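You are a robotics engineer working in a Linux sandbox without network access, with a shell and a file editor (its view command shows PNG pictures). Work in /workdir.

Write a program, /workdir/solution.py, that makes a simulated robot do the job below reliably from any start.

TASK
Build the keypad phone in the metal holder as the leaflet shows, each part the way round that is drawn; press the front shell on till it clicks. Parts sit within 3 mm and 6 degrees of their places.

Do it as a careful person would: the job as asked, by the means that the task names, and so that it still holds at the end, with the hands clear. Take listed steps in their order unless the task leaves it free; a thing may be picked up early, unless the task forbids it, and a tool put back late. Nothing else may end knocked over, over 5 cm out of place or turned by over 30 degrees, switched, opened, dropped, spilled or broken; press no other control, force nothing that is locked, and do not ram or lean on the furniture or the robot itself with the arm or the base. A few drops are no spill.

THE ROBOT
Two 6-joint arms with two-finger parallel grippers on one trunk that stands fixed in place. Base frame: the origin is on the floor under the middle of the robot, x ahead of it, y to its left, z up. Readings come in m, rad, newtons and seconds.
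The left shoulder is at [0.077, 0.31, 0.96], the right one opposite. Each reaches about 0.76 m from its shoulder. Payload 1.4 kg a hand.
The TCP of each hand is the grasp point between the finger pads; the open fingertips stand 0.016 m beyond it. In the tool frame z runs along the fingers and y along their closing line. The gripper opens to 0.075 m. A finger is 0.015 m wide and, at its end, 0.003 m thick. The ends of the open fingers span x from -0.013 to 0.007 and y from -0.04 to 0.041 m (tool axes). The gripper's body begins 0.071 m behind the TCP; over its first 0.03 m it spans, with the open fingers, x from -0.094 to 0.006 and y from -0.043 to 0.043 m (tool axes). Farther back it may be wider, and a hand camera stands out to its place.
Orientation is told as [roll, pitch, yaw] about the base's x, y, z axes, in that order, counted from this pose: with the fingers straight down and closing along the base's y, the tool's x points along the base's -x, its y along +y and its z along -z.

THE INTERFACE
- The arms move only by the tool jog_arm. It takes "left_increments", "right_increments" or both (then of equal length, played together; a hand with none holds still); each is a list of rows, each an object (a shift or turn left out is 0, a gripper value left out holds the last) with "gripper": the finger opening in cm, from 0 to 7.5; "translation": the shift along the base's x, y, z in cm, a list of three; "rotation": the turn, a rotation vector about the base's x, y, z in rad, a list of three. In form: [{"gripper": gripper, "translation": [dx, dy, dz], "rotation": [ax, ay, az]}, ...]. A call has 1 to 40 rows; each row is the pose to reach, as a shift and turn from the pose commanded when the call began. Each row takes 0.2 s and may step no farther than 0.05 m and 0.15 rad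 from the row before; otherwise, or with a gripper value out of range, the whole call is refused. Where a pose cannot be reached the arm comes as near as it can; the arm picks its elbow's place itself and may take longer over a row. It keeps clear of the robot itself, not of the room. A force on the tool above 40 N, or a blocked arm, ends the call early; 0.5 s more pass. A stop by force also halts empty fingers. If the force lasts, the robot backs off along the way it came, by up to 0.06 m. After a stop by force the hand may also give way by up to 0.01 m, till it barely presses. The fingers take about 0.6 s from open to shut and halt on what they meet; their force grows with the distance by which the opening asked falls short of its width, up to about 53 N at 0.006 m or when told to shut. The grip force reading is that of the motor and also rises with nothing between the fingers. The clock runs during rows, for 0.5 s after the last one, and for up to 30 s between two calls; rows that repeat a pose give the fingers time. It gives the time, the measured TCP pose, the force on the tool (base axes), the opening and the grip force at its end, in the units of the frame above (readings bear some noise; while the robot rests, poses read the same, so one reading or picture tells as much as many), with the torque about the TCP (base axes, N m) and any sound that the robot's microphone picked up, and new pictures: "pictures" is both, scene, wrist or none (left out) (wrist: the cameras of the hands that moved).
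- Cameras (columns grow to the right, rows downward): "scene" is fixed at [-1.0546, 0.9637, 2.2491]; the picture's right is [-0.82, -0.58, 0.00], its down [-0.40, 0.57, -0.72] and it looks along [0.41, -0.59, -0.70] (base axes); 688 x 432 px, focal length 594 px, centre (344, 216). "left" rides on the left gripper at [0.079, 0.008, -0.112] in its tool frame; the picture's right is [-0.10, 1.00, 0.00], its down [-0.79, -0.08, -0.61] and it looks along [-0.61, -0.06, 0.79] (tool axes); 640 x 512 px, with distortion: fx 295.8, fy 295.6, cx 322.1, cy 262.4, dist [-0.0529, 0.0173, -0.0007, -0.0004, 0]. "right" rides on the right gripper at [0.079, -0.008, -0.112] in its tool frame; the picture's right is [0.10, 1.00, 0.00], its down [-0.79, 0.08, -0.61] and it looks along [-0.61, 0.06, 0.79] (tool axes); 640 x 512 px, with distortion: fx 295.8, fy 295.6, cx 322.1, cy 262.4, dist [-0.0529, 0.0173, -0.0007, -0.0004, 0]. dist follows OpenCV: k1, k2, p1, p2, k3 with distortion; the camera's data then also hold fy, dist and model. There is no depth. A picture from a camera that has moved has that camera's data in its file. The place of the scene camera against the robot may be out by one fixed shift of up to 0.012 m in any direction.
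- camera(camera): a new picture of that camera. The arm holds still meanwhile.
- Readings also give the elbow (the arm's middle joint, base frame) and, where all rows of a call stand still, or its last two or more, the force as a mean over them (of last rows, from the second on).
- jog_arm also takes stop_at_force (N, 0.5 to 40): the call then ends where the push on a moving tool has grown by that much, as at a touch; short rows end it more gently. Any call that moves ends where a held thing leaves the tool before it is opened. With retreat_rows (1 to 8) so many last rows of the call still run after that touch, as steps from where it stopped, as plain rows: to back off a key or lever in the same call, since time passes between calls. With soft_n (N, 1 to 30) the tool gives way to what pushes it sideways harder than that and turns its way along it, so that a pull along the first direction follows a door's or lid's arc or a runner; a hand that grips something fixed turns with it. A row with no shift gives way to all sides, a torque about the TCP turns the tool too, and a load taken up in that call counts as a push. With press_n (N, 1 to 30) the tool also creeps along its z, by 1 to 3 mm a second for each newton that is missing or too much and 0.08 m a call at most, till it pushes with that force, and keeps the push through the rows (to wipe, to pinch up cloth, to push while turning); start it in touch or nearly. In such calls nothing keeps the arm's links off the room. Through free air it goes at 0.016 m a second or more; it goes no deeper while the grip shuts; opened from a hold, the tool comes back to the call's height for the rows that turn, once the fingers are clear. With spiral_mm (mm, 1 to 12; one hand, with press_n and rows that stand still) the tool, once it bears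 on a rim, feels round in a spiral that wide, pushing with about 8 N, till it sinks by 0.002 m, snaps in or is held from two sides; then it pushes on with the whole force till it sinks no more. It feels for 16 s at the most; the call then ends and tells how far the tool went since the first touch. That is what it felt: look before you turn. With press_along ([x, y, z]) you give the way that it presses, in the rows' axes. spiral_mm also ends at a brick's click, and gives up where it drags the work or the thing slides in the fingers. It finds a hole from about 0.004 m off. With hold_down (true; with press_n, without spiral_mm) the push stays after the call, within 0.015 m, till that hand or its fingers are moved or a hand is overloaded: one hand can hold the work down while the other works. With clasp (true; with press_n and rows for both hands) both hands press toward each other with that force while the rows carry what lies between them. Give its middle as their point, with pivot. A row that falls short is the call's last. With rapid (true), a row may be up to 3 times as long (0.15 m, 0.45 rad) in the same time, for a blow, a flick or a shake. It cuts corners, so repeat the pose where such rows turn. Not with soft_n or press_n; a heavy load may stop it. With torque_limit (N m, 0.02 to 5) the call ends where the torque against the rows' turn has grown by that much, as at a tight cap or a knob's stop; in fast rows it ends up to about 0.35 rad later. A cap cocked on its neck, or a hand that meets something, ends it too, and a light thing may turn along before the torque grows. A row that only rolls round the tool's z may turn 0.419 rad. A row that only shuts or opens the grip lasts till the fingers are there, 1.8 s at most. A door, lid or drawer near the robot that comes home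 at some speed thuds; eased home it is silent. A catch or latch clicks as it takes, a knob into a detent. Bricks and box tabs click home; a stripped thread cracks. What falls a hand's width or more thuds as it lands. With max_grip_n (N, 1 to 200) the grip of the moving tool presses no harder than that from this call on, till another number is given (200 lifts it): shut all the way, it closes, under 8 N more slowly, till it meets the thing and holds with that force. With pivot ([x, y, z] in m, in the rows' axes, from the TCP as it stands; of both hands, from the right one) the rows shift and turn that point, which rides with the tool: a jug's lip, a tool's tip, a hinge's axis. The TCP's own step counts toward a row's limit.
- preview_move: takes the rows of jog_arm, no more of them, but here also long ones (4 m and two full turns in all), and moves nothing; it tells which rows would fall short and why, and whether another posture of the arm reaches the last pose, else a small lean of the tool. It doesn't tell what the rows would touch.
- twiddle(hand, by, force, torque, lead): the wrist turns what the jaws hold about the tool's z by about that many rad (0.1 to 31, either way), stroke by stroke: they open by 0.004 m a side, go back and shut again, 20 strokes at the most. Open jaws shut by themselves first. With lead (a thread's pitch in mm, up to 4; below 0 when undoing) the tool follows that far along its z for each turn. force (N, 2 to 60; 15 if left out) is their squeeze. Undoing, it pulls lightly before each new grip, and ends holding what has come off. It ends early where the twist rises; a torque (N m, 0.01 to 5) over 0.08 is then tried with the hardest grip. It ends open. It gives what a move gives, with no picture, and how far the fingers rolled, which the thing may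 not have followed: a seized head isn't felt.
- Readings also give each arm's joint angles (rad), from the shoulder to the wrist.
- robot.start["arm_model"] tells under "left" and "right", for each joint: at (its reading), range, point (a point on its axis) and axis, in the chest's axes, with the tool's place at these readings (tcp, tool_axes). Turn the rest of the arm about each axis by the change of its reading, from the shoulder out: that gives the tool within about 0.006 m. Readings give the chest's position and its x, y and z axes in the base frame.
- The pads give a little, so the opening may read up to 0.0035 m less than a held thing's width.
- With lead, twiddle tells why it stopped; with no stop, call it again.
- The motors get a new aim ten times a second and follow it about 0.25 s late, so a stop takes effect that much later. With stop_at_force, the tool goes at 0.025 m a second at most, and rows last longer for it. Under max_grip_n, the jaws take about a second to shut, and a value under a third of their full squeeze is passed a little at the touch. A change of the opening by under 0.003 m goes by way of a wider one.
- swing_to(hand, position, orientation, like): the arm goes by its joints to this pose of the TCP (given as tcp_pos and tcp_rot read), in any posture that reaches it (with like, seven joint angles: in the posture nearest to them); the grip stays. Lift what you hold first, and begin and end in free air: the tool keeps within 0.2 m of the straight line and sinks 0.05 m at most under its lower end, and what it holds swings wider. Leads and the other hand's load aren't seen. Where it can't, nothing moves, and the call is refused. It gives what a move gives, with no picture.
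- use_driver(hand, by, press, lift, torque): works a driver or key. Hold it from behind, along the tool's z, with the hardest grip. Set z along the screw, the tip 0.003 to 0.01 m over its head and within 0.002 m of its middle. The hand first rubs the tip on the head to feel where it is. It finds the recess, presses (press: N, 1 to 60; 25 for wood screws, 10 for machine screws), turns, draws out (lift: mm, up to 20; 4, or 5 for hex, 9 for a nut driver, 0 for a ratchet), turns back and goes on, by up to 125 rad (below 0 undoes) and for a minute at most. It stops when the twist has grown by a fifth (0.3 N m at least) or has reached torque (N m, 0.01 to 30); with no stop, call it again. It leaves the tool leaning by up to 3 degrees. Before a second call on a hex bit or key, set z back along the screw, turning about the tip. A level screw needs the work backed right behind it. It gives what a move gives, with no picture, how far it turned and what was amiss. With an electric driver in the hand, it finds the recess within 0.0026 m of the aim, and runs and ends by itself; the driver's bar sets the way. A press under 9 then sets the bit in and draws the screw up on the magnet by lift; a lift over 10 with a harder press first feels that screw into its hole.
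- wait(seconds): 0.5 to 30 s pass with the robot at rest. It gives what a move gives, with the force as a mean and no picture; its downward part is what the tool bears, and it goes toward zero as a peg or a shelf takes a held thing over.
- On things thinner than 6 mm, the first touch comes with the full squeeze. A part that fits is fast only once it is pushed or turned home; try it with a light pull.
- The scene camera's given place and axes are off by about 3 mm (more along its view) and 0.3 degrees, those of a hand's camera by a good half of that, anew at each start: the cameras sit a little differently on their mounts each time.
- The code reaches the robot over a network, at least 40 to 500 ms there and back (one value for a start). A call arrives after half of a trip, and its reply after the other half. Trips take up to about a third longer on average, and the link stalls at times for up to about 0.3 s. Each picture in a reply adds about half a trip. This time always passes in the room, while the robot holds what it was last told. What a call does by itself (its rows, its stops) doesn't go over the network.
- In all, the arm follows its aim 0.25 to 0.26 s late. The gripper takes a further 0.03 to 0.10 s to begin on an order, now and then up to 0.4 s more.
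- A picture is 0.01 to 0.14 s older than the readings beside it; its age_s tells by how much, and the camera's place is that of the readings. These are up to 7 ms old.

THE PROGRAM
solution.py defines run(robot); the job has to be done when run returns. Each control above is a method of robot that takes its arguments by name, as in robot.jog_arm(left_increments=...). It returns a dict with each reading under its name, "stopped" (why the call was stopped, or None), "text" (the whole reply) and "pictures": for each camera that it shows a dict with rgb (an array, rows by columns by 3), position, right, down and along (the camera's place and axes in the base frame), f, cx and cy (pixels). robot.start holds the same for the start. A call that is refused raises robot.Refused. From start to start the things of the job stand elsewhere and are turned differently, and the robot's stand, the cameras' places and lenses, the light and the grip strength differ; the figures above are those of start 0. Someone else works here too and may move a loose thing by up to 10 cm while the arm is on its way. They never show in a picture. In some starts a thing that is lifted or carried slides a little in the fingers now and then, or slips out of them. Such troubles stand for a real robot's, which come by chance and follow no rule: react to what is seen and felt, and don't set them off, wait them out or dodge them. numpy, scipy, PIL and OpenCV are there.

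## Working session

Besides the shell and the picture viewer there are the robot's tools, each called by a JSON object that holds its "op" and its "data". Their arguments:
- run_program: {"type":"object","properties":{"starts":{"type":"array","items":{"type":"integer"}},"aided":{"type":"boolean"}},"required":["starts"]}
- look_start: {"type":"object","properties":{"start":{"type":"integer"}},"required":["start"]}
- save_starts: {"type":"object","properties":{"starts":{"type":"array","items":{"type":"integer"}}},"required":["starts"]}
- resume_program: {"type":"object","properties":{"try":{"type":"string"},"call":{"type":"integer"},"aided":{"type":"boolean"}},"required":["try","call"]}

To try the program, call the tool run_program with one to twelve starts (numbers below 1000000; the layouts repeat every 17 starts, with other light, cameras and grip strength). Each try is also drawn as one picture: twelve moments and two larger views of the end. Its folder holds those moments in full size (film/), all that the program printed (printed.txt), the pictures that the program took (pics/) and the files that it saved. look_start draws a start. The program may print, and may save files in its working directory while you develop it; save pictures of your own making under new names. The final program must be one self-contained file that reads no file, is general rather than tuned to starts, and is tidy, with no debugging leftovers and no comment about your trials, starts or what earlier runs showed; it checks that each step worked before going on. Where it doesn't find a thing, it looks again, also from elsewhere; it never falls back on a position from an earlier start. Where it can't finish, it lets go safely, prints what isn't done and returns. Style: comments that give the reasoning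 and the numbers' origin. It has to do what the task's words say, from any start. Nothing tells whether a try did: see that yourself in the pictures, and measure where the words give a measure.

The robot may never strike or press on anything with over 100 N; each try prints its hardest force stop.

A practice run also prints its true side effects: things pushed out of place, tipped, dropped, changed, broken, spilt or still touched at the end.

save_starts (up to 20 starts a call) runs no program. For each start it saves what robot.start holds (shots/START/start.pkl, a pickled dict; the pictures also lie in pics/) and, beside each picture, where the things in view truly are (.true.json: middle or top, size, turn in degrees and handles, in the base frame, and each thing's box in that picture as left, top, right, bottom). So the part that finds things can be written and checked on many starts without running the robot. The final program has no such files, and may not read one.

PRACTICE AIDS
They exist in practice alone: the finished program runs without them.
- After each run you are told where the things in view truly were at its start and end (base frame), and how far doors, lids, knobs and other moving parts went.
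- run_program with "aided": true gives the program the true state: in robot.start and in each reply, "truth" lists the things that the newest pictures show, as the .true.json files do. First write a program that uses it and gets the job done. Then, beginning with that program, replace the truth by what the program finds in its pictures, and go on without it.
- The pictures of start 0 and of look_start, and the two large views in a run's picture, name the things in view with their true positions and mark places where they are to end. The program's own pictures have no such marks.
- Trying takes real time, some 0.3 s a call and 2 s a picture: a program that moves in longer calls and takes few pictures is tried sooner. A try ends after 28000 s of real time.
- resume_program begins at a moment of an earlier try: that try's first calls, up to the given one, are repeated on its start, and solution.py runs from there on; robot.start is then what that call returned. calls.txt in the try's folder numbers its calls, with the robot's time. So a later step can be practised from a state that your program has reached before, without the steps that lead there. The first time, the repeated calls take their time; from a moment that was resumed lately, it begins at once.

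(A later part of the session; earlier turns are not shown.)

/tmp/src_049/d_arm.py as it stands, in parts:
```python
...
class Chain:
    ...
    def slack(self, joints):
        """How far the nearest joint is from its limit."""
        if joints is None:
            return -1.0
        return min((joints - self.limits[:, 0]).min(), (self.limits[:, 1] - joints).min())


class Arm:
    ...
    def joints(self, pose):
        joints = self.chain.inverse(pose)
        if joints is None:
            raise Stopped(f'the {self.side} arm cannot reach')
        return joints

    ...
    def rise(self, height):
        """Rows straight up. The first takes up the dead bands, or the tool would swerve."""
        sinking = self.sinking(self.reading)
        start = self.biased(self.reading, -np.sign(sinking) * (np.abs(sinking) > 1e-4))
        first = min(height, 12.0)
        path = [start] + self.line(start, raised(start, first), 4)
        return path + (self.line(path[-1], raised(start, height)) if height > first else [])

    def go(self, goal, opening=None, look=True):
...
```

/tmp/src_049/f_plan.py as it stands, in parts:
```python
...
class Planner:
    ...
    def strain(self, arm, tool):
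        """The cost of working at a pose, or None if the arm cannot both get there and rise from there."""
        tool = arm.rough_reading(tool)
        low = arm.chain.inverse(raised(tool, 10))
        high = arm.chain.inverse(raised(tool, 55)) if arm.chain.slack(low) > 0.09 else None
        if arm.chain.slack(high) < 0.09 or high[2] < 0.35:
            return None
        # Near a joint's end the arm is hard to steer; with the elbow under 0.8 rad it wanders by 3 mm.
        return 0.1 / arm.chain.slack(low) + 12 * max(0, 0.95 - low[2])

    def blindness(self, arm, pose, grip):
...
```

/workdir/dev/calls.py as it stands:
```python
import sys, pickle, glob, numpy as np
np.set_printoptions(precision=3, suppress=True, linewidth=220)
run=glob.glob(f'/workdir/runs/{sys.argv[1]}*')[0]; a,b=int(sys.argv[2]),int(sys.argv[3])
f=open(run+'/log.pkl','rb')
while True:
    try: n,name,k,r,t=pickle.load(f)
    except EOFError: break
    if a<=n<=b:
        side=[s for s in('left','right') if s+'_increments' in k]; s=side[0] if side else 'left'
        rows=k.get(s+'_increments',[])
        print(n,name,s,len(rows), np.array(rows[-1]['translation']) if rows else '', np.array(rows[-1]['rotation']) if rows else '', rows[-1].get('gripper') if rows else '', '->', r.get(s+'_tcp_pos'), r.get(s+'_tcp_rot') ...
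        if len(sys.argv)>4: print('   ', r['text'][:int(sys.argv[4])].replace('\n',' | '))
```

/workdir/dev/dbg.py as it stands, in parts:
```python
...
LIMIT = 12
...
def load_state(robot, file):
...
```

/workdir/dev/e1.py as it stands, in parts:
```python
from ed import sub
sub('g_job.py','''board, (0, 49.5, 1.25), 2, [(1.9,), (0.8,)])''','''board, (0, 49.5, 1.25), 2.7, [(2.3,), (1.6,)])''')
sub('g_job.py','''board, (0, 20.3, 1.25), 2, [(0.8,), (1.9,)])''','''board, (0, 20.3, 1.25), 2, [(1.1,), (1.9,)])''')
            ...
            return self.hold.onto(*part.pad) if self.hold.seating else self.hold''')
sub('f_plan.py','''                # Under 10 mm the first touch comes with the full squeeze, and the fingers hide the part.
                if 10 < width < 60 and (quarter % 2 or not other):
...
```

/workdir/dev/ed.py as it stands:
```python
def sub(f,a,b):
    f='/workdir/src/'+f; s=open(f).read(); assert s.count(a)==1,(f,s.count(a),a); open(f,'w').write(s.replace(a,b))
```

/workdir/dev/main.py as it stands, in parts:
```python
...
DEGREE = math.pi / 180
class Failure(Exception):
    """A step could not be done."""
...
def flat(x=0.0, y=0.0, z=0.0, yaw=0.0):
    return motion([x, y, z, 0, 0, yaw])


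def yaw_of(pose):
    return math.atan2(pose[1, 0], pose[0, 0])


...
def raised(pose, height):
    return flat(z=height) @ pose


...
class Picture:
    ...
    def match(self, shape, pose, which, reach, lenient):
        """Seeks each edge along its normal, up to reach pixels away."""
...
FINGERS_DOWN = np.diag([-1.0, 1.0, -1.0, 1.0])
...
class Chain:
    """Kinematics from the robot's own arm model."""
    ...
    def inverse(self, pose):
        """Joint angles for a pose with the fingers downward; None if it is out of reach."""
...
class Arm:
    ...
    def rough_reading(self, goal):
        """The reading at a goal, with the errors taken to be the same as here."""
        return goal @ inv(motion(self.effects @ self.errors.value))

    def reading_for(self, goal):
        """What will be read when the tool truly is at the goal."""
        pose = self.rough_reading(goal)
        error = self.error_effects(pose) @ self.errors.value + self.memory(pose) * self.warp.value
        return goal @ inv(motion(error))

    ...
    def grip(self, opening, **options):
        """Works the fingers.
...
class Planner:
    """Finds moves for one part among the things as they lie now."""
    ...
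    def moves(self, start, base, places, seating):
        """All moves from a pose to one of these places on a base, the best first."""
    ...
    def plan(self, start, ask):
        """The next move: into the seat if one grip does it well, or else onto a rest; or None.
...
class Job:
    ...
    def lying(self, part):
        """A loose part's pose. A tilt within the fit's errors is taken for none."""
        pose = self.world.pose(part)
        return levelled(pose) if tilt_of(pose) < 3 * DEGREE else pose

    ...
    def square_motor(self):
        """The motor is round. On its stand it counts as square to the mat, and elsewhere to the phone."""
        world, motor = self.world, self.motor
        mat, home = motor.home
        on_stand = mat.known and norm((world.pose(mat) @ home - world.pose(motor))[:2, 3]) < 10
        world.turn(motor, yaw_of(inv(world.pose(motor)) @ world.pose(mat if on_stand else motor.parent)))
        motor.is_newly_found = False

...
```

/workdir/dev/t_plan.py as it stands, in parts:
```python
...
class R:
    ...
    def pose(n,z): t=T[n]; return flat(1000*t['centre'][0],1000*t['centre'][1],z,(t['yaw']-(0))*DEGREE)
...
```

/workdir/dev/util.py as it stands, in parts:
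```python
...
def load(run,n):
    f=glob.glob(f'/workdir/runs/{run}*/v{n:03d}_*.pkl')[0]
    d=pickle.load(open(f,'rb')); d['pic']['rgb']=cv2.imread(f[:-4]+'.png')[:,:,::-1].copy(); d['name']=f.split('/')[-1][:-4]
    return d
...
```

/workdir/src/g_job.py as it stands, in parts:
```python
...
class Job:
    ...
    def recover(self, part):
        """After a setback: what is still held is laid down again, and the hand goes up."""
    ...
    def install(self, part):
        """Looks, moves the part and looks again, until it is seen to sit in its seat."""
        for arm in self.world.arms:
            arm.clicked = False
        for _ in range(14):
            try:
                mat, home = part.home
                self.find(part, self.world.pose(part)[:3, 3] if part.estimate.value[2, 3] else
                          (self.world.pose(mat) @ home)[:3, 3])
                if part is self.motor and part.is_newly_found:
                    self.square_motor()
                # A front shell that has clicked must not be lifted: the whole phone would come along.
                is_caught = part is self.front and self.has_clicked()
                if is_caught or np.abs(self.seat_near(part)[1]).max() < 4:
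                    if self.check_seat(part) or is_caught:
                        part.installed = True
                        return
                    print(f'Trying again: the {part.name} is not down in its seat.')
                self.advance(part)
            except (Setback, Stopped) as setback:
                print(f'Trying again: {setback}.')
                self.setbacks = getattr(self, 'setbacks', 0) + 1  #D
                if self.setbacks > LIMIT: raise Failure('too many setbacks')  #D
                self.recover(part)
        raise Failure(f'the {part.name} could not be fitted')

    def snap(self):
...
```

```bash
cd /workdir && cat dev/t_plan.py; cat dev/addon.py | cut -c1-200; grep -n "def motor_shape" -A12 src/b_shapes.py; grep -n "def turn" -B1 -A14 src/e_world.py
```

```text
"""t_plan.py [layouts]: the moves that the planner would choose, from true poses"""
import sys,os; from replay import *; import dbg; from dbg import *
class R:
    class Refused(Exception): pass
def things(k):
    T={}
    for f in glob.glob(f'/workdir/shots/{k}/pics/*.true.json'):
        for t in json.load(open(f))['things']: T[NAMES.get(t['name'],t['name'])]=t
    return T
def setup(k):
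    r=R(); r.start=pickle.load(open(f'/workdir/shots/{k}/start.pkl','rb')); r.n=0; job=Job(r); w=job.world; T=things(k)
    def put(t,p): t.estimate.value=p; t.known=True
    def pose(n,z): t=T[n]; return flat(1000*t['centre'][0],1000*t['centre'][1],z,(t['yaw']-(0))*DEGREE)
    m=T['mended phone']['centre'] if 'mended phone' in T else None
    b=T['brown mailer left inner wall']['centre'] if m is None else None
    put(job.holder,flat(1000*m[0]+50,1000*m[1]+340,PLATE,-math.pi/2) if m else flat(1000*b[0]+50,1000*b[1]+461,PLATE,-math.pi/2))
    P={p.name:p for p in job.parts}
    for mat,n in zip(job.mats,('torch','keypad')):
        put(mat,pose(n,STAND)@flat(yaw=-math.pi/2*(n=='torch'))@inv(P[n].home[1]))
    for p in job.parts:
        turn={'battery':2,'display':2,'torch':1,'loudspeaker':1}.get(p.name,0)
        put(p,pose(p.name,MAT if p is job.front else 1000*T[p.name]['centre'][2]-6) if p in(job.rear,job.front) else w.pose(p.home[0])@p.home[1]@flat(yaw=turn*math.pi/2))
    def is_clear(arm,goal):
        return CLEAR(arm,goal)

    return job
CLEAR=lambda arm,goal:True
if __name__=='__main__':
  for k in map(int,sys.argv[1:]) if sys.argv[1:] else range(17):
    job=setup(k); w=job.world; out=[]
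    for p in job.parts:
        s=''
        for i in range(4):
            start=w.pose(p); m=Planner(w,p).plan(start,CLEAR)
            if m is None: s+=' NONE'; break
            end=w.pose(m.base)@m.place; e=[m.arm.chain.inverse(raised(x@m.grip.pose,5))[2] for x in(start,end)]
            s+=f' {m.arm.side[0]}{round(m.grip.lean/DEGREE)}/{min(e):.2f}'+('' if m.cost<6 else f'({m.cost:.0f})'); p.estimate.value=end
            if m.seating: break
        p.estimate.value=w.pose(p.parent)@p.seats[0]; out.append(p.name[:3]+s)
    print(k,w.pose(job.holder)[:2,3].round(),' |'.join(out),flush=True)


# ---- development only ----
import pickle, sys, time, traceback, glob, os
RESUME = None
LIMIT = 12
def checkpoint(job, name):
    w = job.world
    if not isinstance(job.robot, Recorder): return
    start = dict(job.robot.start); start['pictures'] = {h: {a: b for a, b in p.items() if a != 'rgb'} for h, p in start['pictures'].items()}
    state = dict(start=start, n=job.robot.n, cov=w.kalman.covariance, values=[e.value for e in w.kalman.estimates], busy=[a.side for a in job.busy], arm=w.arm.side,
                 things={t.name: (t.known, getattr(t, 'installed', False)) for t in w.things},
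                 arms=[{k: getattr(a, k) for k in ('reading', 'opening', 'command', 'sag', 'effects', 'landings')} for a in w.arms], time=w.arm.reply['time'])
    pickle.dump(state, open(f'cp_{name.replace(" ", "_")}.pkl', 'wb'))
    print(f'CP {name} call {job.robot.n}')
def load_state(robot, file):
    s = pickle.load(open(file, 'rb')); now = robot.__dict__.get('now', robot.start); robot.start = s['start']; job = Job(robot); w = job.world
    w.kalman.covariance = s['cov']
    for e, v in zip(w.kalman.estimates, s['values']): e.value = v
    for t in w.things: t.known, t.installed = s['things'][t.name]
    for a, d in zip(w.arms, s['arms']): a.__dict__.update(d); a.reply = dict(a.reply, time=s['time'])
    job.busy = [a for a in w.arms if a.side in s['busy']]; w.arm = [a for a in w.arms if a.side == s['arm']][0]; robot.n = s['n']
    if 'time' in now: print('resumed', now['time'], s['time'], (w.arm.read(now) - w.arm.reading)[:3, 3].round(2))
    return job
def restore(job):
    return load_state(job.robot, RESUME) if RESUME else job
class Recorder:
    def __init__(s, robot):
        s.robot = robot; s.start = robot.start; s.Refused = robot.Refused; s.n = 0; s.f = open('log.pkl', 'wb'); s.dump('start', {}, robot.start)
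    def dump(s, name, k, r):
        r = dict(r); r['pictures'] = {h: {a: b for a, b in p.items() if a != 'rgb'} for h, p in r.get('pictures', {}).items()}
        pickle.dump((s.n, name, k, r, time.time()), s.f); s.f.flush()
    def __getattr__(s, name):
        def call(**k):
            r = getattr(s.robot, name)(**k); s.n += 1; s.dump(name, k, r); return r
        return call
_look = World.look
def _collect(w, arm):
    _look(w, arm)
    if isinstance(arm.robot, Recorder):
        with open('col.pkl', 'ab') as f:
            pickle.dump(dict(n=arm.robot.n, side=arm.side, data={k: v for k, v in arm.reply['pictures'][arm.side].items() if k != 'rgb'}, cam=arm.camera()[0], mount=arm.mount.value, opening=arm.openin
                things={t.name: (w.pose(t), t.hand is not None, getattr(t, 'installed', False), t.fit.share if t.fit else 0) for t in w.things if t.known}), f)
World.look = _collect
_run = run
def run(robot):
    t = time.time(); out = sys.stdout
    rec = Recorder(robot)
    if RESUME: rec.now, rec.start = rec.start, pickle.load(open(RESUME, 'rb'))['start']
    class Tee:
        def __init__(s): s.f = open('notes.txt', 'w'); s.skip = False
        def write(s, text):
            s.f.write(text); s.f.flush()
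            if (text.startswith('[') and text.endswith(('l]', 'r]'))) or text.startswith('CP '): s.skip = True
            if not s.skip: out.write(text)
            if text.endswith('\n'): s.skip = False
        def flush(s): pass
    sys.stdout = Tee()
    try: _run(rec)
    except Exception: print(traceback.format_exc()[-700:])
    finally: sys.stdout = out
    print('real seconds', round(time.time() - t))
197:def motor_shape():
198-    shape = Shape(12, 12, 6.8, turns=4, tint=(0.05, 0.05))       # its side is a mirror and shows no edge
199-    shape.ring(circle(0, 0, 5.7, 24), 6.6, 'light', MARK, 'outline')
200-    shape.ring(circle(0, 0, 3.5, 20), 6.9, 'navy', MARK, 'mark')
201-    shape.solids = [prism(circle(0, 0, 6, 12), 0, 6.8)]
202-    return shape.finish()
203-
204-
205-def earpiece_shape():
206-    return small_shape((14, 7, 4.8), 0, 2, (0.2, 0.6), 'yellow', [rectangle(0, 0, 9, 3.05)], 'dark')
207-
208-
209-# A finger is a blade. Its edge on the camera's side runs along the tool's z to
45-
46:    def turn(self, thing, yaw):
47-        """Counts a thing's axes as turned, where it looks the same so."""
48-        self.kalman.recast(thing.estimate, thing.estimate.value @ flat(yaw=yaw),
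49-                           adjoint(flat(yaw=-yaw)) @ self.kalman.rows(thing.estimate))
50-
51-    def centre(self, part, grip):
52-        """Closing fingers push a part into their middle and turn it flat against them."""
53-        into_part = adjoint(inv(part.estimate.value))
54-        self.kalman.loosen(part.estimate, into_part @ np.diag([0.5, 3, 0.4, 0.05, 0.015, 0.1]) ** 2 @ into_part.T)
55-        squeeze = into_part @ np.diag([50, 0.15, 50, 0.015, 1, 0.008]) ** 2 @ into_part.T
56-        self.kalman.update(lambda: (part.estimate.value, self.kalman.rows(part.estimate)),
57-                           inv(grip), inv(squeeze), np.zeros(6))
58-
59-    def pin(self, thing, base, place, play):
60-        """Takes in that a thing is at a place on a base, within a play (a covariance)."""
```

```bash
cd /workdir/dev && cat > t_strain.py <<'EOF'
"""t_strain.py RUN PART: the planner's view at a checkpoint"""
import sys; from replay import *; import dbg; from dbg import *
class R:
    class Refused(Exception): pass
r=R(); r.start={}
f=glob.glob(f'/workdir/runs/{sys.argv[1]}*/cp_{sys.argv[2]}.pkl')[0]
job=load_state(r,f); w=job.world
p=[q for q in job.parts if q.name.replace(' ','_')==sys.argv[2]][0]
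if p is job.motor: job.square_motor()
pl=Planner(w,p); start=job.lying(p)
for m in pl.moves(start,p.parent,p.seats,True)[:8]:
    end=w.pose(m.base)@m.place@m.grip.pose; a=m.arm
    e=lambda x:(lambda j: None if j is None else round(j[2],2))(a.chain.inverse(x))
    try: rf=a.reading_for(end)
    except Exception: rf=None
    print(a.side,m.grip.family,round(m.grip.lean/DEGREE),m.grip.tip,round(m.cost,1),'rough',e(raised(a.rough_reading(end),10)),e(raised(a.rough_reading(end),55)),'fine',None if rf is None else (e(raised(rf,10)),e(raised(rf,55)),(rf-a.rough_reading(end))[:3,3].round(1)), a.rough_reading(end)[:3,3].round(1))
m=pl.plan(start,lambda a,g:True); print('plan',m.arm.side,m.base.name,round(m.grip.lean/DEGREE),m.cost)
for base,place in p.rests:
    rest=w.pose(base)@place; first=pl.moves(start,base,[place],False); second=first and pl.moves(rest,p.parent,p.seats,True)
    if second: print('detour',base.name,round(yaw_of(place)/DEGREE),first[0].arm.side,round(first[0].cost,1),second[0].arm.side,round(second[0].cost,1))
EOF
python t_strain.py 054_start221 motor; python t_strain.py 054_start221 torch; python t_strain.py 054_start230 motor; grep -h "PLAN" ../runs/054_start230/notes.txt ../runs/054_start222/notes.txt | cut -d'|' -f1; python t_plan.py 0 1 9 7
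```

```text
left (1, 0) 25 2.9 7.1 rough 0.61 0.36 fine (np.float64(0.62), np.float64(0.39), array([-1.7, -2.5, -0.5])) [534.  -38.1 779.8]
left (1, 0) 30 2.9 7.8 rough 0.88 0.79 fine (np.float64(0.88), np.float64(0.78), array([-0.9, -2.8, -0.2])) [532.5 -38.1 780.2]
left (1, 0) 30 3.6 8.2 rough 0.88 0.78 fine (np.float64(0.88), np.float64(0.78), array([-0.9, -2.8, -0.2])) [532.7 -38.1 780.9]
left (1, 0) 35 2.9 13.5 rough 1.07 1.0 fine (np.float64(1.06), np.float64(0.99), array([-0.3, -3. ,  0.1])) [530.8 -38.1 780.4]
left (1, 0) 35 3.6 13.9 rough 1.07 1.0 fine (np.float64(1.06), np.float64(0.99), array([-0.3, -3. ,  0.1])) [531.  -38.1 781.1]
left (0, 0) 35 2.9 22.2 rough 0.74 0.61 fine (np.float64(0.76), np.float64(0.64), array([ 7.2,  1.1, -2. ])) [530.7 -37.9 780.4]
left (0, 0) 35 3.6 22.3 rough 0.73 0.6 fine (np.float64(0.76), np.float64(0.64), array([ 7.2,  1.1, -2. ])) [530.7 -38.1 781.1]
left (1, 0) 40 2.9 22.6 rough 1.23 1.17 fine (np.float64(1.21), np.float64(1.15), array([ 0.2, -3.1,  0.4])) [529.  -38.1 780.3]
plan left rear shell 25 7.134621980621275
detour battery 0 left 0.8 right 2.5
detour battery 45 left 4.0 right 2.7
detour battery 90 left 4.2 right 3.0
detour battery -90 left 2.2 right 6.1
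detour battery -45 left 1.1 right 4.0
left (3, 0) 30 2.9 10.3 rough 0.81 0.7 fine (np.float64(0.8), np.float64(0.69), array([-0.3, -1.8,  0.5])) [548.1 -29.2 779.5]
left (3, 0) 30 3.6 11.7 rough 0.8 0.69 fine (np.float64(0.8), np.float64(0.68), array([-0.3, -1.8,  0.5])) [548.4 -29.2 780.2]
left (3, 0) 35 2.9 15.1 rough 1.02 0.95 fine (np.float64(1.01), np.float64(0.93), array([ 0.3, -2. ,  0.8])) [546.5 -29.2 779.7]
left (3, 0) 35 3.6 16.1 rough 1.02 0.94 fine (np.float64(1.0), np.float64(0.93), array([ 0.3, -2. ,  0.8])) [546.7 -29.2 780.4]
left (3, 0) 40 2.9 24.1 rough 1.18 1.13 fine (np.float64(1.17), np.float64(1.11), array([ 0.8, -2.1,  1.1])) [544.7 -29.2 779.6]
left (3, 0) 40 3.6 25.1 rough 1.18 1.12 fine (np.float64(1.16), np.float64(1.11), array([ 0.8, -2.1,  1.1])) [544.8 -29.2 780.3]
right (1, 0) 40 2.9 26.7 rough 1.37 1.33 fine (np.float64(1.37), np.float64(1.32), array([-0.5, 20.1,  6.2])) [550.4 -27.8 778.1]
right (1, 0) 40 3.6 27.7 rough 1.37 1.32 fine (np.float64(1.37), np.float64(1.32), array([-0.6, 20.1,  6.2])) [550.5 -27.8 778.8]
plan left rear shell 30 10.251999225360679
detour battery 0 left 6.3 right 5.0
detour battery 45 left 5.1 right 5.2
detour battery 90 left 2.0 right 5.5
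detour battery 135 left 1.1 right 6.3
detour battery 180 left 1.4 right 5.0
detour battery -45 right 25.9 right 6.3
left (1, 0) 30 2.9 11.0 rough 0.69 0.55 fine (np.float64(0.69), np.float64(0.55), array([0.5, 1.8, 0.7])) [536.1 -29.5 769.4]
left (1, 0) 30 3.6 11.5 rough 0.69 0.54 fine (np.float64(0.68), np.float64(0.54), array([0.5, 1.8, 0.7])) [536.3 -29.5 770.1]
left (1, 0) 35 2.9 13.8 rough 0.93 0.85 fine (np.float64(0.94), np.float64(0.86), array([-0.1,  2.2,  0.7])) [535.3 -29.5 768.6]
left (1, 0) 35 3.6 14.2 rough 0.93 0.85 fine (np.float64(0.94), np.float64(0.86), array([-0.1,  2.2,  0.7])) [535.5 -29.5 769.3]
left (1, 0) 40 2.9 22.6 rough 1.11 1.05 fine (np.float64(1.12), np.float64(1.06), array([-0.6,  2.4,  0.7])) [534.6 -29.5 767.6]
left (1, 0) 40 3.6 23.0 rough 1.1 1.05 fine (np.float64(1.12), np.float64(1.06), array([-0.6,  2.4,  0.7])) [534.7 -29.5 768.3]
plan left rear shell 30 11.003531791187749
detour battery 0 left 7.3 right 3.0
detour battery -90 left 7.8 left 10.6
detour battery -45 left 7.5 right 4.7
[27 85s r] PLAN rear shell right lean 20 tip 0.6 width 52.0 gaps (4.5, 4.5) to holder 0 yaw -1 cost 0.9 
[51 160s r] PLAN battery left lean 15 tip 2.9 width 52.0 gaps (4.5, 4.5) to rear shell 0 yaw 92 cost 6.5 
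[87 282s l] PLAN torch left lean 25 tip 2.9 width 8.3 gaps (4.5, 4.5) to battery 45 yaw 2 cost 9.7 
[105 338s l] PLAN torch right lean 25 tip 2.9 width 16.2 gaps (4.5, 1.6) to rear shell 0 yaw 45 cost 7.3 
[127 409s r] PLAN loudspeaker left lean 25 tip 2.9 width 24.0 gaps (4.5, 4.5) to rear shell 180 yaw -89 cost 6.7 
[151 480s l] PLAN motor left lean 30 tip 2.9 width 12.0 gaps (4.5, 4.5) to rear shell 0 yaw 2 cost 11.0 
[176 555s l] PLAN rear camera left lean 30 tip 2.9 width 12.0 gaps (4.5, 1.6) to rear shell 90 yaw 2 cost 9.0 
[199 634s l] PLAN main board right lean 20 tip -3 width 40.7 gaps (4.5, 4.5) to rear shell 0 yaw 1 cost 0.8 
[222 699s r] PLAN earpiece right lean 25 tip 2.3 width 14.0 gaps (4.5, 4.5) to main board 180 yaw 0 cost 5.6 
[249 778s r] PLAN display right lean 10 tip 1.1 width 43.0 gaps (4.5, 4.5) to right mat 66 yaw 92 cost 0.8 
[265 832s r] PLAN display right lean 25 tip 1.1 width 34.7 gaps (4.5, 4.5) to main board 0 yaw 67 cost 2.7 
[287 900s r] PLAN keypad right lean 15 tip 1.1 width 36.0 gaps (4.5, 4.5) to main board 0 yaw 2 cost 0.6 
[315 989s r] PLAN front shell right lean 20 tip 6 width 52.0 gaps (4.5, 4.5) to rear shell 0 yaw 1 cost 0.9 
[26 79s r] PLAN rear shell left lean 15 tip 0.6 width 52.0 gaps (4.5, 4.5) to holder 78 yaw 13 cost 1.5 
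[50 140s l] PLAN rear shell right lean 25 tip 6 width 50 gaps (4.5, 4.5) to holder 0 yaw 78 cost 6.0 
[80 233s r] PLAN battery left lean 10 tip 2.9 width 52.0 gaps (4.5, 4.5) to rear shell 0 yaw 90 cost 1.9 
[110 299s l] PLAN torch left lean 0 tip 2.9 width 16.2 gaps (4.5, 4.5) to battery 45 yaw 88 cost 1.7 
[127 348s l] PLAN torch left lean 20 tip 2.9 width 16.2 gaps (4.5, 1.6) to rear shell 0 yaw 46 cost 4.2 
[148 402s l] PLAN loudspeaker left lean 20 tip 2.9 width 24.0 gaps (4.5, 4.5) to rear shell 180 yaw 89 cost 2.0 
[171 468s l] PLAN motor left lean 25 tip 2.9 width 12.0 gaps (4.5, 4.5) to rear shell 0 yaw 0 cost 3.0 
[200 544s l] PLAN rear camera left lean 20 tip 2.9 width 12.0 gaps (4.5, 1.6) to rear shell 90 yaw 0 cost 2.3 
[223 611s l] PLAN main board left lean 10 tip -3 width 40.7 gaps (4.5, 4.5) to rear shell 0 yaw -4 cost 0.6 
[249 676s l] PLAN earpiece right lean 10 tip 2.3 width 14.0 gaps (4.5, 4.5) to right mat 180 yaw -6 cost 0.3 
[266 727s r] PLAN earpiece left lean 20 tip 2.3 width 14.0 gaps (4.5, 2.5) to main board 180 yaw -4 cost 2.1 
[294 819s l] PLAN display right lean 10 tip 1.1 width 34.7 gaps (4.5, 4.5) to right mat -90 yaw -4 cost 0.7 
[310 868s r] PLAN display left lean 15 tip 1.1 width 34.7 gaps (4.5, 4.5) to main board 0 yaw -94 cost 1.1 
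[330 930s l] PLAN keypad right lean 25 tip 1.1 width 36.0 gaps (4.5, 4.5) to main board 0 yaw -4 cost 5.8 
[362 1014s r] PLAN front shell right lean 25 tip 6 width 52.0 gaps (4.5, 4.5) to right mat 66 yaw -4 cost 4.2 
[380 1070s r] PLAN front shell left lean 10 tip 6 width 52.0 gaps (4.5, 4.5) to rear shell 0 yaw 62 cost 0.9 
0 [505. -20.] rea r25/0.90 l25/0.95 |bat l20/0.92 |tor l30/0.77(11) |lou l25/0.89 |mot l20/0.94 r25/1.04 |rea l25/0.77(6) |mai r20/1.07 |ear r25/0.79 |dis r10/1.66 r20/0.87 |key r25/1.01 |fro r30/0.74(9)
1 [505.  80.] rea l20/0.96 l10/0.99 |bat l10/1.19 |tor l20/0.79 |lou l15/1.06 |mot l20/0.87 |rea l20/1.14 |mai l10/0.98 |ear r10/1.43 l20/0.91 |dis r10/1.43 l15/0.99 |key r25/0.74 |fro r25/0.82 l10/0.97
9 [505. -20.] rea r20/1.07 |bat l15/0.76 |tor l25/0.87(8) r25/0.83 |lou l25/0.88 |mot l30/0.86(8) |rea l25/0.77(6) |mai r20/1.07 |ear r25/0.79 |dis r10/1.82 r20/0.87 |key r15/1.10 |fro r20/1.07
7 [455. 130.] rea l10/1.52 l10/1.52 |bat l10/1.65 |tor l20/1.47 |lou l10/1.43 |mot l10/1.18 |rea l10/1.34 |mai l10/1.40 |ear l20/0.84 |dis r10/1.77 l10/1.11 |key r15/1.08 l10/1.39 |fro r25/0.85 l10/1.39
```

```bash
cd /workdir/dev && python calls.py 054_start221 179 179 1500 | cut -c500-1500; cat > t_elbow.py <<'EOF'
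"""t_elbow.py: for each move, the lowest elbow angle, its calls and setbacks"""
import sys,re; from replay import *; import dbg; from dbg import *
rows=[]
for d in sorted(glob.glob('/workdir/runs/0[3-9]*')):
    if int(os.path.basename(d)[:3])<36 or not os.path.exists(d+'/notes.txt'): continue
    L={}
    with open(d+'/log.pkl','rb') as f:
        while True:
            try: n,name,k,r,t=pickle.load(f)
            except Exception: break
            L[n]=r
    st=L.get(0)
    if not st or 'arm_model' not in st: continue
    C={s:Chain(st,s) for s in('left','right')}
    cur=None
    for line in open(d+'/notes.txt'):
        m=re.match(r'\[(\d+) \d+s (.)\] PLAN (.*?) (left|right) lean (-?\d+) .* to (.*?) -?\d+ yaw',line)
        if m:
            cur=dict(run=os.path.basename(d),part=m[3],side=m[4],lean=int(m[5]),to=m[6],at=0,e=9,em=9,bad=''); rows.append(cur); continue
        if cur is None: continue
        m=re.match(r'\[(\d+) \d+s (.)\] (at|hover|down) ',line)
        if m and int(m[1]) in L and cur['side']+'_joint angles' in L[int(m[1])]:
            r=L[int(m[1])]; e=r[cur['side']+'_joint angles'][3]; cur['at']+=1
            if e<cur['e']:
                pose=flat(*1000*np.array(r[cur['side']+'_tcp_pos'])); pose[:3,:3]=Rotation.from_euler('xyz',r[cur['side']+'_tcp_rot']).as_matrix()
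                j=C[cur['side']].inverse(pose@FINGERS_DOWN); cur['e']=e; cur['em']=-1 if j is None else j[2]
        if line.startswith('Trying'): cur['bad']+=line[14:60].strip()+' '
print(C['left'].limits)
for r in sorted(rows,key=lambda r:r['e'])[:45]: print(r['run'],r['part'],r['side'],r['lean'],r['to'],'n',r['at'],'e',r['e'],round(r['em'],2),r['bad'])
for lo,hi in((0,.6),(.6,.7),(.7,.8),(.8,.9),(.9,1.1),(1.1,3)):
    s=[r for r in rows if lo<=r['e']<hi]; print(lo,hi,len(s),'steps',round(np.mean([r['at'] for r in s]),1),'bad',sum(bool(r['bad']) for r in s))
for l in range(-5,45,5):
    s=[r for r in rows if r['lean']==l and r['e']<5]
    if s: print('lean',l,len(s),'steps',round(np.mean([r['at'] for r in s]),1),'bad',sum(bool(r['bad']) for r in s))
EOF
python t_elbow.py
```

```text
: [0.2891, -0.4266, 0.9162] | right_tcp_rot: [-0.042, -0.038, 0.049] | right_ft_force: [-0.4, -0.4, 0.2] | right_wrist_torque: [0.0, 0.02, 0.01] | right_grip_width: 0.0746 | right_finger_force: 0.1 | right_joint angles: [-0.417, 0.089, 0.0, 1.983, 1.016, 1.59, -0.464] | right_elbow: [0.0999, -0.3179, 1.223] | left joints allow a turn about the tool's z of: [0.0, -1.396] | chest position: [0.0001, -0.0, 0.9602] | chest axes: [[1.0, 0.0, 0.0], [0.0, 1.0, 0.0], [0.0, 0.0, 1.0]]
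[[-2.58  3.02]
 [-1.54  2.06]
 [ 0.03  3.05]
 [-1.54  1.54]
 [ 0.03  3.11]
 [-2.06  2.06]]
039_start111 battery left 15 rear shell n 10 e 0.349 0.37 
054_start221 motor left 25 rear shell n 9 e 0.356 0.37 the left arm cannot reach. 
054_start230 battery left 15 rear shell n 19 e 0.363 0.39 
045_start213 battery left 15 rear shell n 9 e 0.382 0.38 
040_start119 motor left 25 rear shell n 9 e 0.407 0.42 
039_start103 earpiece left 30 main board n 3 e 0.536 0.54 the left arm cannot reach. 
054_start230 earpiece right 25 main board n 13 e 0.546 0.55 
054_start230 motor left 30 rear shell n 12 e 0.599 0.61 
039_start111 loudspeaker left 25 rear shell n 13 e 0.613 0.62 
039_start103 earpiece left 35 main board n 10 e 0.62 0.63 the earpiece sits too deep in the fingers. 
039_start111 torch right 25 rear shell n 34 e 0.641 0.64 
045_start213 motor left 30 rear shell n 13 e 0.656 0.65 
054_start230 loudspeaker left 25 rear shell n 10 e 0.66 0.67 
039_start111 earpiece right 25 main board n 10 e 0.661 0.66 
045_start211 earpiece left 15 main board n 10 e 0.668 0.66 the fingers do not get down around the earpiec 
040_start108 earpiece left 15 main board n 10 e 0.67 0.68 
045_start213 torch right 25 rear shell n 12 e 0.675 0.67 the torch has slid in the fingers. 
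054_start230 torch right 25 rear shell n 8 e 0.688 0.69 
054_start222 keypad right 25 main board n 11 e 0.7 0.7 
054_start230 torch left 25 battery n 6 e 0.702 0.71 
039_start103 torch left 0 battery n 5 e 0.709 0.71 
040_start120 keypad right 25 main board n 10 e 0.709 0.71 
039_start111 torch left 25 battery n 8 e 0.714 0.71 
045_start213 torch left 25 battery n 5 e 0.714 0.71 
037_start90 torch left 25 rear shell n 15 e 0.716 0.71 the torch has slid in the fingers. 
040_start120 torch left 0 battery n 6 e 0.716 0.72 
045_start205 keypad right 25 main board n 10 e 0.719 0.72 
045_start205 torch left 0 battery n 7 e 0.726 0.73 
049_start204 rear camera left 25 rear shell n 11 e 0.733 0.73 
054_start221 rear shell right 15 holder n 11 e 0.735 0.74 
054_start222 torch left 0 battery n 6 e 0.738 0.74 
039_start102 rear shell right 15 holder n 7 e 0.74 0.74 
054_start221 torch left 30 rear shell n 15 e 0.744 0.75 the torch is not down in its seat. no grip on the torch takes it to its seat. 
040_start119 rear shell right 15 holder n 8 e 0.747 0.75 
040_start119 rear camera left 25 rear shell n 10 e 0.761 0.76 
045_start213 loudspeaker right 20 rear shell n 14 e 0.761 0.76 
040_start119 torch left 30 rear shell n 8 e 0.784 0.79 
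039_start103 earpiece left 20 main board n 10 e 0.798 0.8 
054_start230 rear camera left 30 rear shell n 10 e 0.799 0.8 
045_start211 front shell right 25 right mat n 5 e 0.801 0.8 
045_start213 rear camera left 30 rear shell n 9 e 0.805 0.8 
039_start102 motor right 20 rear shell n 10 e 0.806 0.81 
037_start92 front shell right 25 right mat n 9 e 0.815 0.81 
039_start102 torch left 30 rear shell n 8 e 0.819 0.81 
040_start120 rear shell left 25 holder n 6 e 0.819 0.82 
0 0.6 8 steps 10.5 bad 2
0.6 0.7 10 steps 13.0 bad 3
0.7 0.8 21 steps 9.2 bad 2
0.8 0.9 51 steps 9.5 bad 4
0.9 1.1 128 steps 9.6 bad 9
1.1 3 253 steps 8.2 bad 35
lean -5 3 steps 8.3 bad 0
lean 0 13 steps 6.4 bad 1
lean 5 12 steps 8.9 bad 1
lean 10 224 steps 8.2 bad 23
lean 15 42 steps 9.3 bad 8
lean 20 97 steps 9.9 bad 9
lean 25 66 steps 10.3 bad 9
lean 30 13 steps 9.2 bad 3
lean 35 1 steps 10.0 bad 1
```

```bash
cd /workdir/dev && cp -r ../src /tmp/src_054 && python t_plan.py > /tmp/plan_old.txt 2>&1; python - <<'EOF'
from ed import sub
sub('f_plan.py', """        if arm.chain.slack(high) < 0.09 or high[2] < 0.35:
            return None
        # Near a joint's end the arm is hard to steer; with the elbow under 0.8 rad it wanders by 3 mm.
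        return 0.1 / arm.chain.slack(low) + 12 * max(0, 0.95 - low[2])
""", """        if arm.chain.slack(high) < 0.09 or high[2] < 0.45:
            return None
        # Near a joint's end the arm is hard to steer; with the elbow under 0.8 rad it wanders by 3 mm.
        # Under 0.75 rad, the reach that is left may not do to level a part that is 3 degrees askew.
        return 0.1 / arm.chain.slack(low) + 12 * max(0, 0.95 - low[2]) + 40 * max(0, 0.75 - low[2])
""")
sub('d_arm.py', """        return path + (self.line(path[-1], raised(start, height)) if height > first else [])
""", """        top = raised(start, height)
        if self.joints(self.reading)[2] < 0.6:       # a stretched arm gets higher only if it draws in
            top[:2, 3] += (self.chain.points[0] - top[:3, 3])[:2] * (height - first) / 1500
        return path + (self.line(path[-1], top) if height > first else [])
""")
sub('g_job.py', """                if self.setbacks > LIMIT: raise Failure('too many setbacks')  #D
                self.recover(part)
""", """                if self.setbacks > LIMIT: raise Failure('too many setbacks')  #D
                with contextlib.suppress(Stopped):
                    self.recover(part)
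""")
EOF
cd .. && bash dev/mk.sh && cd dev && python t_plan.py > /tmp/plan_new.txt 2>&1; diff /tmp/plan_old.txt /tmp/plan_new.txt; echo; cat /tmp/plan_new.txt; python t_strain.py 054_start221 motor | grep plan;  python t_strain.py 054_start230 motor | grep plan; python t_strain.py 054_start230 battery; python t_strain.py 054_start230 earpiece;
```

```text
Still running in the background as job /tmp/bash_jobs.1000/7de15f8b771f (pid 13909).
```

```bash
cat /tmp/bash_jobs.1000/7de15f8b771f/stdout /tmp/bash_jobs.1000/7de15f8b771f/stderr | cut -c1-260
```

```text
1c1
< 0 [505. -20.] rea r25/0.90 l25/0.95 |bat l20/0.92 |tor l30/0.77(11) |lou l25/0.89 |mot l20/0.94 r25/1.04 |rea l25/0.77(6) |mai r20/1.07 |ear r25/0.79 |dis r10/1.66 r20/0.87 |key r25/1.01 |fro r30/0.74(9)
---
> 0 [505. -20.] rea r25/0.90 l25/0.95 |bat l20/0.92 |tor l30/0.77(11) |lou l25/0.89 |mot l20/0.94 r25/1.04 |rea l25/0.77(6) |mai r20/1.07 |ear r25/0.79 |dis r10/1.66 r20/0.87 |key r25/1.01 |fro r30/0.74(10)

0 [505. -20.] rea r25/0.90 l25/0.95 |bat l20/0.92 |tor l30/0.77(11) |lou l25/0.89 |mot l20/0.94 r25/1.04 |rea l25/0.77(6) |mai r20/1.07 |ear r25/0.79 |dis r10/1.66 r20/0.87 |key r25/1.01 |fro r30/0.74(10)
1 [505.  80.] rea l20/0.96 l10/0.99 |bat l10/1.19 |tor l20/0.79 |lou l15/1.06 |mot l20/0.87 |rea l20/1.14 |mai l10/0.98 |ear r10/1.43 l20/0.91 |dis r10/1.43 l15/0.99 |key r25/0.74 |fro r25/0.82 l10/0.97
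2 [405. -70.] rea r15/1.56 |bat r0/1.04 |tor r20/0.98 |lou l15/0.95 |mot l20/0.90 |rea l20/1.05 |mai r10/1.61 |ear r10/1.32 |dis r10/2.26 r10/1.50 |key r10/1.61 |fro r10/1.46
3 [405.  30.] rea r10/1.17 |bat l10/1.58 |tor l20/1.44 |lou l10/1.39 |mot l10/1.24 |rea l10/1.32 |mai r10/1.17 |ear r15/0.95 |dis r10/1.99 r10/1.02 |key r10/1.32 |fro r10/1.16
4 [405.  30.] rea r10/1.17 l10/1.47 |bat l10/1.58 |tor l20/1.45 |lou l10/1.39 |mot l10/1.24 |rea l10/1.32 |mai r10/1.17 |ear r15/0.96 |dis r10/1.95 r10/1.02 |key r10/1.32 |fro r10/1.16
5 [455. -20.] rea r10/1.11 |bat l10/2.14 l10/1.06 |tor l25/1.02 |lou l20/1.10 |mot l20/0.90 |rea l20/1.03 |mai r10/1.11 |ear r20/1.05 |dis r10/1.94 r15/1.11 |key r10/1.24 |fro r10/1.13 r10/1.11
6 [405.  80.] rea l10/1.35 |bat l10/1.76 |tor l20/1.63 |lou l10/1.57 |mot l10/1.42 |rea l10/1.51 |mai l10/1.49 |ear l25/0.95 |dis r10/1.87 l10/1.48 |key r10/1.00 |fro r10/1.01 l10/1.48
7 [455. 130.] rea l10/1.52 l10/1.52 |bat l10/1.65 |tor l20/1.47 |lou l10/1.43 |mot l10/1.18 |rea l10/1.34 |mai l10/1.40 |ear l20/0.84 |dis r10/1.77 l10/1.11 |key r15/1.08 l10/1.39 |fro r25/0.85 l10/1.39
8 [455. -70.] rea r10/1.26 r10/1.33 |bat l10/1.99 l20/1.02 |tor l20/0.96 r20/1.31 |lou l25/0.92 |mot l20/0.96 r10/1.14 |rea l25/0.85 |mai r10/1.33 |ear r15/1.12 |dis r10/1.93 r10/1.18 |key r10/1.16 |fro r15/1.10
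9 [505. -20.] rea r20/1.07 |bat l15/0.76 |tor l25/0.87(8) r25/0.83 |lou l25/0.88 |mot l30/0.86(8) |rea l25/0.77(6) |mai r20/1.07 |ear r25/0.79 |dis r10/1.82 r20/0.87 |key r15/1.10 |fro r20/1.07
10 [405. 130.] rea l10/1.79 |bat l10/1.90 |tor l20/1.67 |lou l10/1.71 |mot l10/1.40 |rea l10/1.64 |mai l10/1.46 |ear l25/0.84 |dis r10/1.55 l10/1.45 |key r20/0.84 |fro l25/0.94
11 [405. -20.] rea l20/0.99 |bat l0/1.10 |tor l20/1.20 |lou l10/1.14 |mot l10/0.94 |rea l10/1.07 |mai r10/1.42 |ear r10/1.10 |dis r10/2.22 r10/1.30 |key r10/1.56 |fro r10/1.42
12 [405.  80.] rea l10/1.65 |bat l10/1.76 |tor l20/1.63 |lou l10/1.57 |mot l10/1.41 |rea l10/1.50 |mai l10/1.52 |ear l25/0.94 |dis r10/1.82 l10/1.52 |key r10/1.00 |fro l25/0.84 r15/0.96
13 [355.  30.] rea l20/1.88 |bat l10/1.80 |tor l20/1.69 |lou l10/1.64 |mot l10/1.52 |rea l10/1.59 |mai r5/1.33 |ear r10/1.16 |dis r10/2.37 r10/1.33 |key r10/1.55 |fro r10/1.43
14 [355. -20.] rea r10/1.40 |bat l0/1.36 |tor l20/1.47 |lou l10/1.42 |mot l10/1.28 |rea l10/1.37 |mai r10/1.66 |ear r10/1.41 |dis r10/2.30 r10/1.56 |key r10/1.77 |fro r10/1.55 r10/1.66
15 [405.  30.] rea l10/1.46 r10/1.17 |bat l10/1.58 |tor l20/1.44 |lou l10/1.39 |mot l10/1.23 |rea l10/1.32 |mai r10/1.17 |ear r15/0.95 |dis r10/1.98 r10/1.02 |key r10/1.32 |fro r10/1.21 l10/1.21
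16 [505. -20.] rea l20/0.88 |bat l10/1.88 l20/1.01 |tor l30/0.76(11) |lou l25/0.88 |mot l30/0.85(8) |rea l25/0.77(6) |mai r20/1.07 |ear r25/0.79 |dis r10/1.93 r20/0.87 |key r15/1.07 |fro r20/1.09 r20/1.07
plan left battery 20 0.8487060574138061
plan left rear shell 30 13.322913710948441
left (0, 0) 15 2.9 10.3 rough 0.65 0.46 fine (np.float64(0.62), np.float64(0.38), array([ 2. , -1.2,  0.1])) [482.5 -11.5 772.1]
plan left left mat 10 0.8364893153739293
detour left mat -90 left 0.7 left 2.6
detour left mat -78 left 0.8 left 2.6
detour left mat -102 left 0.6 left 2.7
detour left mat -66 left 0.8 left 2.5
detour left mat -114 left 0.6 left 2.9
detour left mat 90 left 0.7 left 3.2
detour left mat 78 left 0.8 left 2.8
detour left mat 102 left 0.6 left 3.2
detour left mat 66 left 0.9 left 2.6
detour left mat 114 left 0.6 left 3.3
right (3, 0) 30 2.3 6.5 rough 0.95 0.85 fine (np.float64(0.95), np.float64(0.85), array([ 1.3, -1.6,  1. ])) [550.5 -16.2 779.7]
right (3, 0) 25 2.3 8.3 rough 0.68 0.5 fine (np.float64(0.68), np.float64(0.5), array([ 1.1, -1.6,  0.6])) [551.7 -16.2 780.4]
right (3, 0) 35 2.3 13.0 rough 1.13 1.06 fine (np.float64(1.13), np.float64(1.06), array([ 1.3, -1.5,  1.4])) [549.6 -16.2 778.7]
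right (3, 0) 40 2.3 22.0 rough 1.29 1.23 fine (np.float64(1.29), np.float64(1.23), array([ 1.4, -1.5,  1.9])) [548.5 -16.2 777.7]
plan right main board 30 6.467177886143446
detour right mat 0 right 5.4 right 6.5
detour right mat 45 right 5.0 right 6.7
detour right mat 90 right 1.5 right 7.0
detour right mat 135 right 0.4 right 6.7
detour right mat 180 right 0.2 right 6.5
detour right mat -135 right 0.5 right 6.7
detour right mat -90 right 0.7 right 7.0
detour right mat -45 right 1.6 right 6.7
detour main board 0 right 13.8 right 6.5
detour main board 90 right 6.9 right 8.7
detour main board 135 right 6.7 left 17.1
detour main board 180 right 2.4 right 6.5
detour main board -135 right 2.6 right 6.7
detour main board -90 right 7.3 right 8.7
detour main board -45 right 7.4 left 17.1
```

```bash
cd /workdir && grep -h -B1 "not down in its seat" runs/0[345]*/notes.txt | grep SEAT | cut -d'|' -f1 | tail -20; grep -h SEAT runs/0[45]*/notes.txt | wc -l; grep -h "Trying again" runs/04[059]*/notes.txt runs/05[34]*/notes.txt | sort | uniq -c | sort -rn; sed -n 255,335p src/g_job.py
```

```text
[343 932s r] SEAT keypad [ 2.12 -2.07  1.28] 2.97 [1.28 1.32 1.28 1.24] 
[86 253s l] SEAT battery [0.37 0.34 0.8 ] 0.63 [ 1.66  0.68 -0.06  0.93] 
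[230 644s l] SEAT rear camera [ 1.12 -0.2   1.09] 1.22 [1.84 1.78 0.33 0.39] 
[261 735s r] SEAT main board [-0.08 -0.29  0.79] 0.32 [1.39 0.05 0.18 1.52] 
[132 401s l] SEAT torch [-0.66 -1.54 -1.42] 1.93 [-1.28 -1.27 -1.55 -1.56] 
220
     15 Trying again: the main board has come up with the rear shell.
      3 Trying again: the display is not where it was.
      2 Trying again: the rear shell is not where it was.
      2 Trying again: the left arm cannot reach.
      2 Trying again: the earpiece sits too deep in the fingers.
      1 Trying again: the torch is not down in its seat.
      1 Trying again: the torch has slid in the fingers.
      1 Trying again: the rear shell has slid in the fingers.
      1 Trying again: the rear shell has moved.
      1 Trying again: the motor is not where it was.
      1 Trying again: the loudspeaker is not where it was.
      1 Trying again: the loudspeaker has slid in the fingers.
      1 Trying again: the front shell is not where it was.
      1 Trying again: the fingers do not get down around the rear shell.
      1 Trying again: the fingers do not get down around the earpiece.
      1 Trying again: the battery is not where it was.
      1 Trying again: stopped in row 11 (right hand): the held thing left the tool; the commanded pose is now the measured one.
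      1 Trying again: stopped in row 1 (right hand): the held thing left the tool; the commanded pose is now the measured one.
      1 Trying again: no grip on the torch takes it to its seat.
            self.go(arm, raised(self.lying(part) @ grip.pose, height), opening)
            self.confirm(part)
            return off_grip()

        hover = part.shape.size[2] - grip.tip + 3 + max(part.shape.size) / 2 * math.sin(tilt_of(self.lying(part)))
        approach(hover + 6)
        for _ in range(4):
            miss = approach(hover)
            self.note('hover', miss)  #D
            if miss[0] < 2.5 and miss[1] < 0.5 * move.gaps[0]:
                break
        # Landings scatter by about 0.6 mm, so they are repeated; the limits ease a little each time.
        for attempt in range(9):
            miss = approach(0)
            self.note('down', miss)  #D
            if (miss < np.array([1.3, 1.0, 0.5]) * (1 + 0.15 * attempt)).all():
                arm.grip(0, max_grip_n=GRIP_FORCE)
                self.note('crept', off_grip())  #D
                # The arm may have crept up or down meanwhile; the shells and the board allow 1 mm more of that.
                if off_grip()[2] < 1.1 + 0.06 * attempt + (part.shape.size[0] > 40):
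                    break
                arm.grip(opening)
                world.kalman.loosen(part.estimate, spread(1, 0.2, 1, 3))
        else:
            raise Setback(f'the fingers do not get down around the {part.name}')
        self.hold, self.taken_from, self.is_gauged, self.unseen = move, self.lying(part), False, 0
        world.hand_over(part, arm)
        part.lying = 6, 12       # from now on it may end up askew
        self.note('shut', round(arm.opening, 2), grip.width, arm.reply[arm.side + '_finger_force'])  #D
        if not grip.width - 4.5 < arm.opening < grip.width + 2.5:        # the pads give by up to 3.5 mm
            self.release(part, 4)
            raise Setback(f'the fingers did not close on the {part.name}')
        world.centre(part, grip.pose)
        before = part.estimate.value  #D
        under = self.lying_under(part)
        arm.follow(arm.rise(22), look=True)
        self.look(arm)
        self.confirm_held(part)
        if under and not under.fit and not world.track(under, MOVED):
            under.known = False
            self.caught.append(under)
            raise Setback(f'the {under.name} has come up with the {part.name}')
        self.note('lifted', round(arm.opening, 2), twist(inv(grip.pose) @ inv(part.estimate.value)), twist(inv(before) @ part.estimate.value))  #D

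    def lying_under(self, part):
        """Another part that this one lies across, or None. Only the rear shell is left lying about."""
        for other in self.parts if part is self.rear else ():
            if other.known and other is not part:
                points = mapped(inv(self.world.pose(part)) @ self.world.pose(other), other.shape.points)
                if (np.abs(points[:, :2]) < part.shape.size[:2] / 2).all(1).any():
                    return other
        return None

    def press(self, part, point, depth):
        """Presses on a point of a part with the shut fingertips, and lifts them again."""
        world = self.world
        arm, goal = self.reach(mapped(world.pose(part), point), FINGERTIP)
        if arm is None:
            raise Setback(f'the {part.name} is out of reach')
        hold = inv(world.pose(part)) @ goal
        for height in (40, 10, 4, 4, 4, 4):
            self.go(arm, raised(world.pose(part) @ hold, height), 0)
            self.confirm(part)
            miss = mapped(inv(world.pose(part)) @ arm.tool()[0], FINGERTIP) - point
            self.note('over', miss)  #D
            if height == 4 and norm(miss[:2]) < 2:
                break
        arm.sink(miss[2] + depth)
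        self.note('PRESS', depth, arm.clicked, arm.reply[arm.side + '_ft_force'])  #D
        arm.follow(arm.rise(35), look=True)
        return arm

    def loosen(self, part, under):
        """A part that lies across another may be wedged on its ribs. A light tap on the lower one can free it."""
        world, over = self.world, inv(self.world.pose(part)) @ self.world.pose(under)

        def clearance(point):
            return (np.abs(mapped(over, point)[:2]) - part.shape.size[:2] / 2).max()

        # These points are over the stand, so the lower part does not tip.
        point = max((np.array([0, share, 1]) * under.shape.size for share in (-0.27, 0.27)), key=clearance)
```

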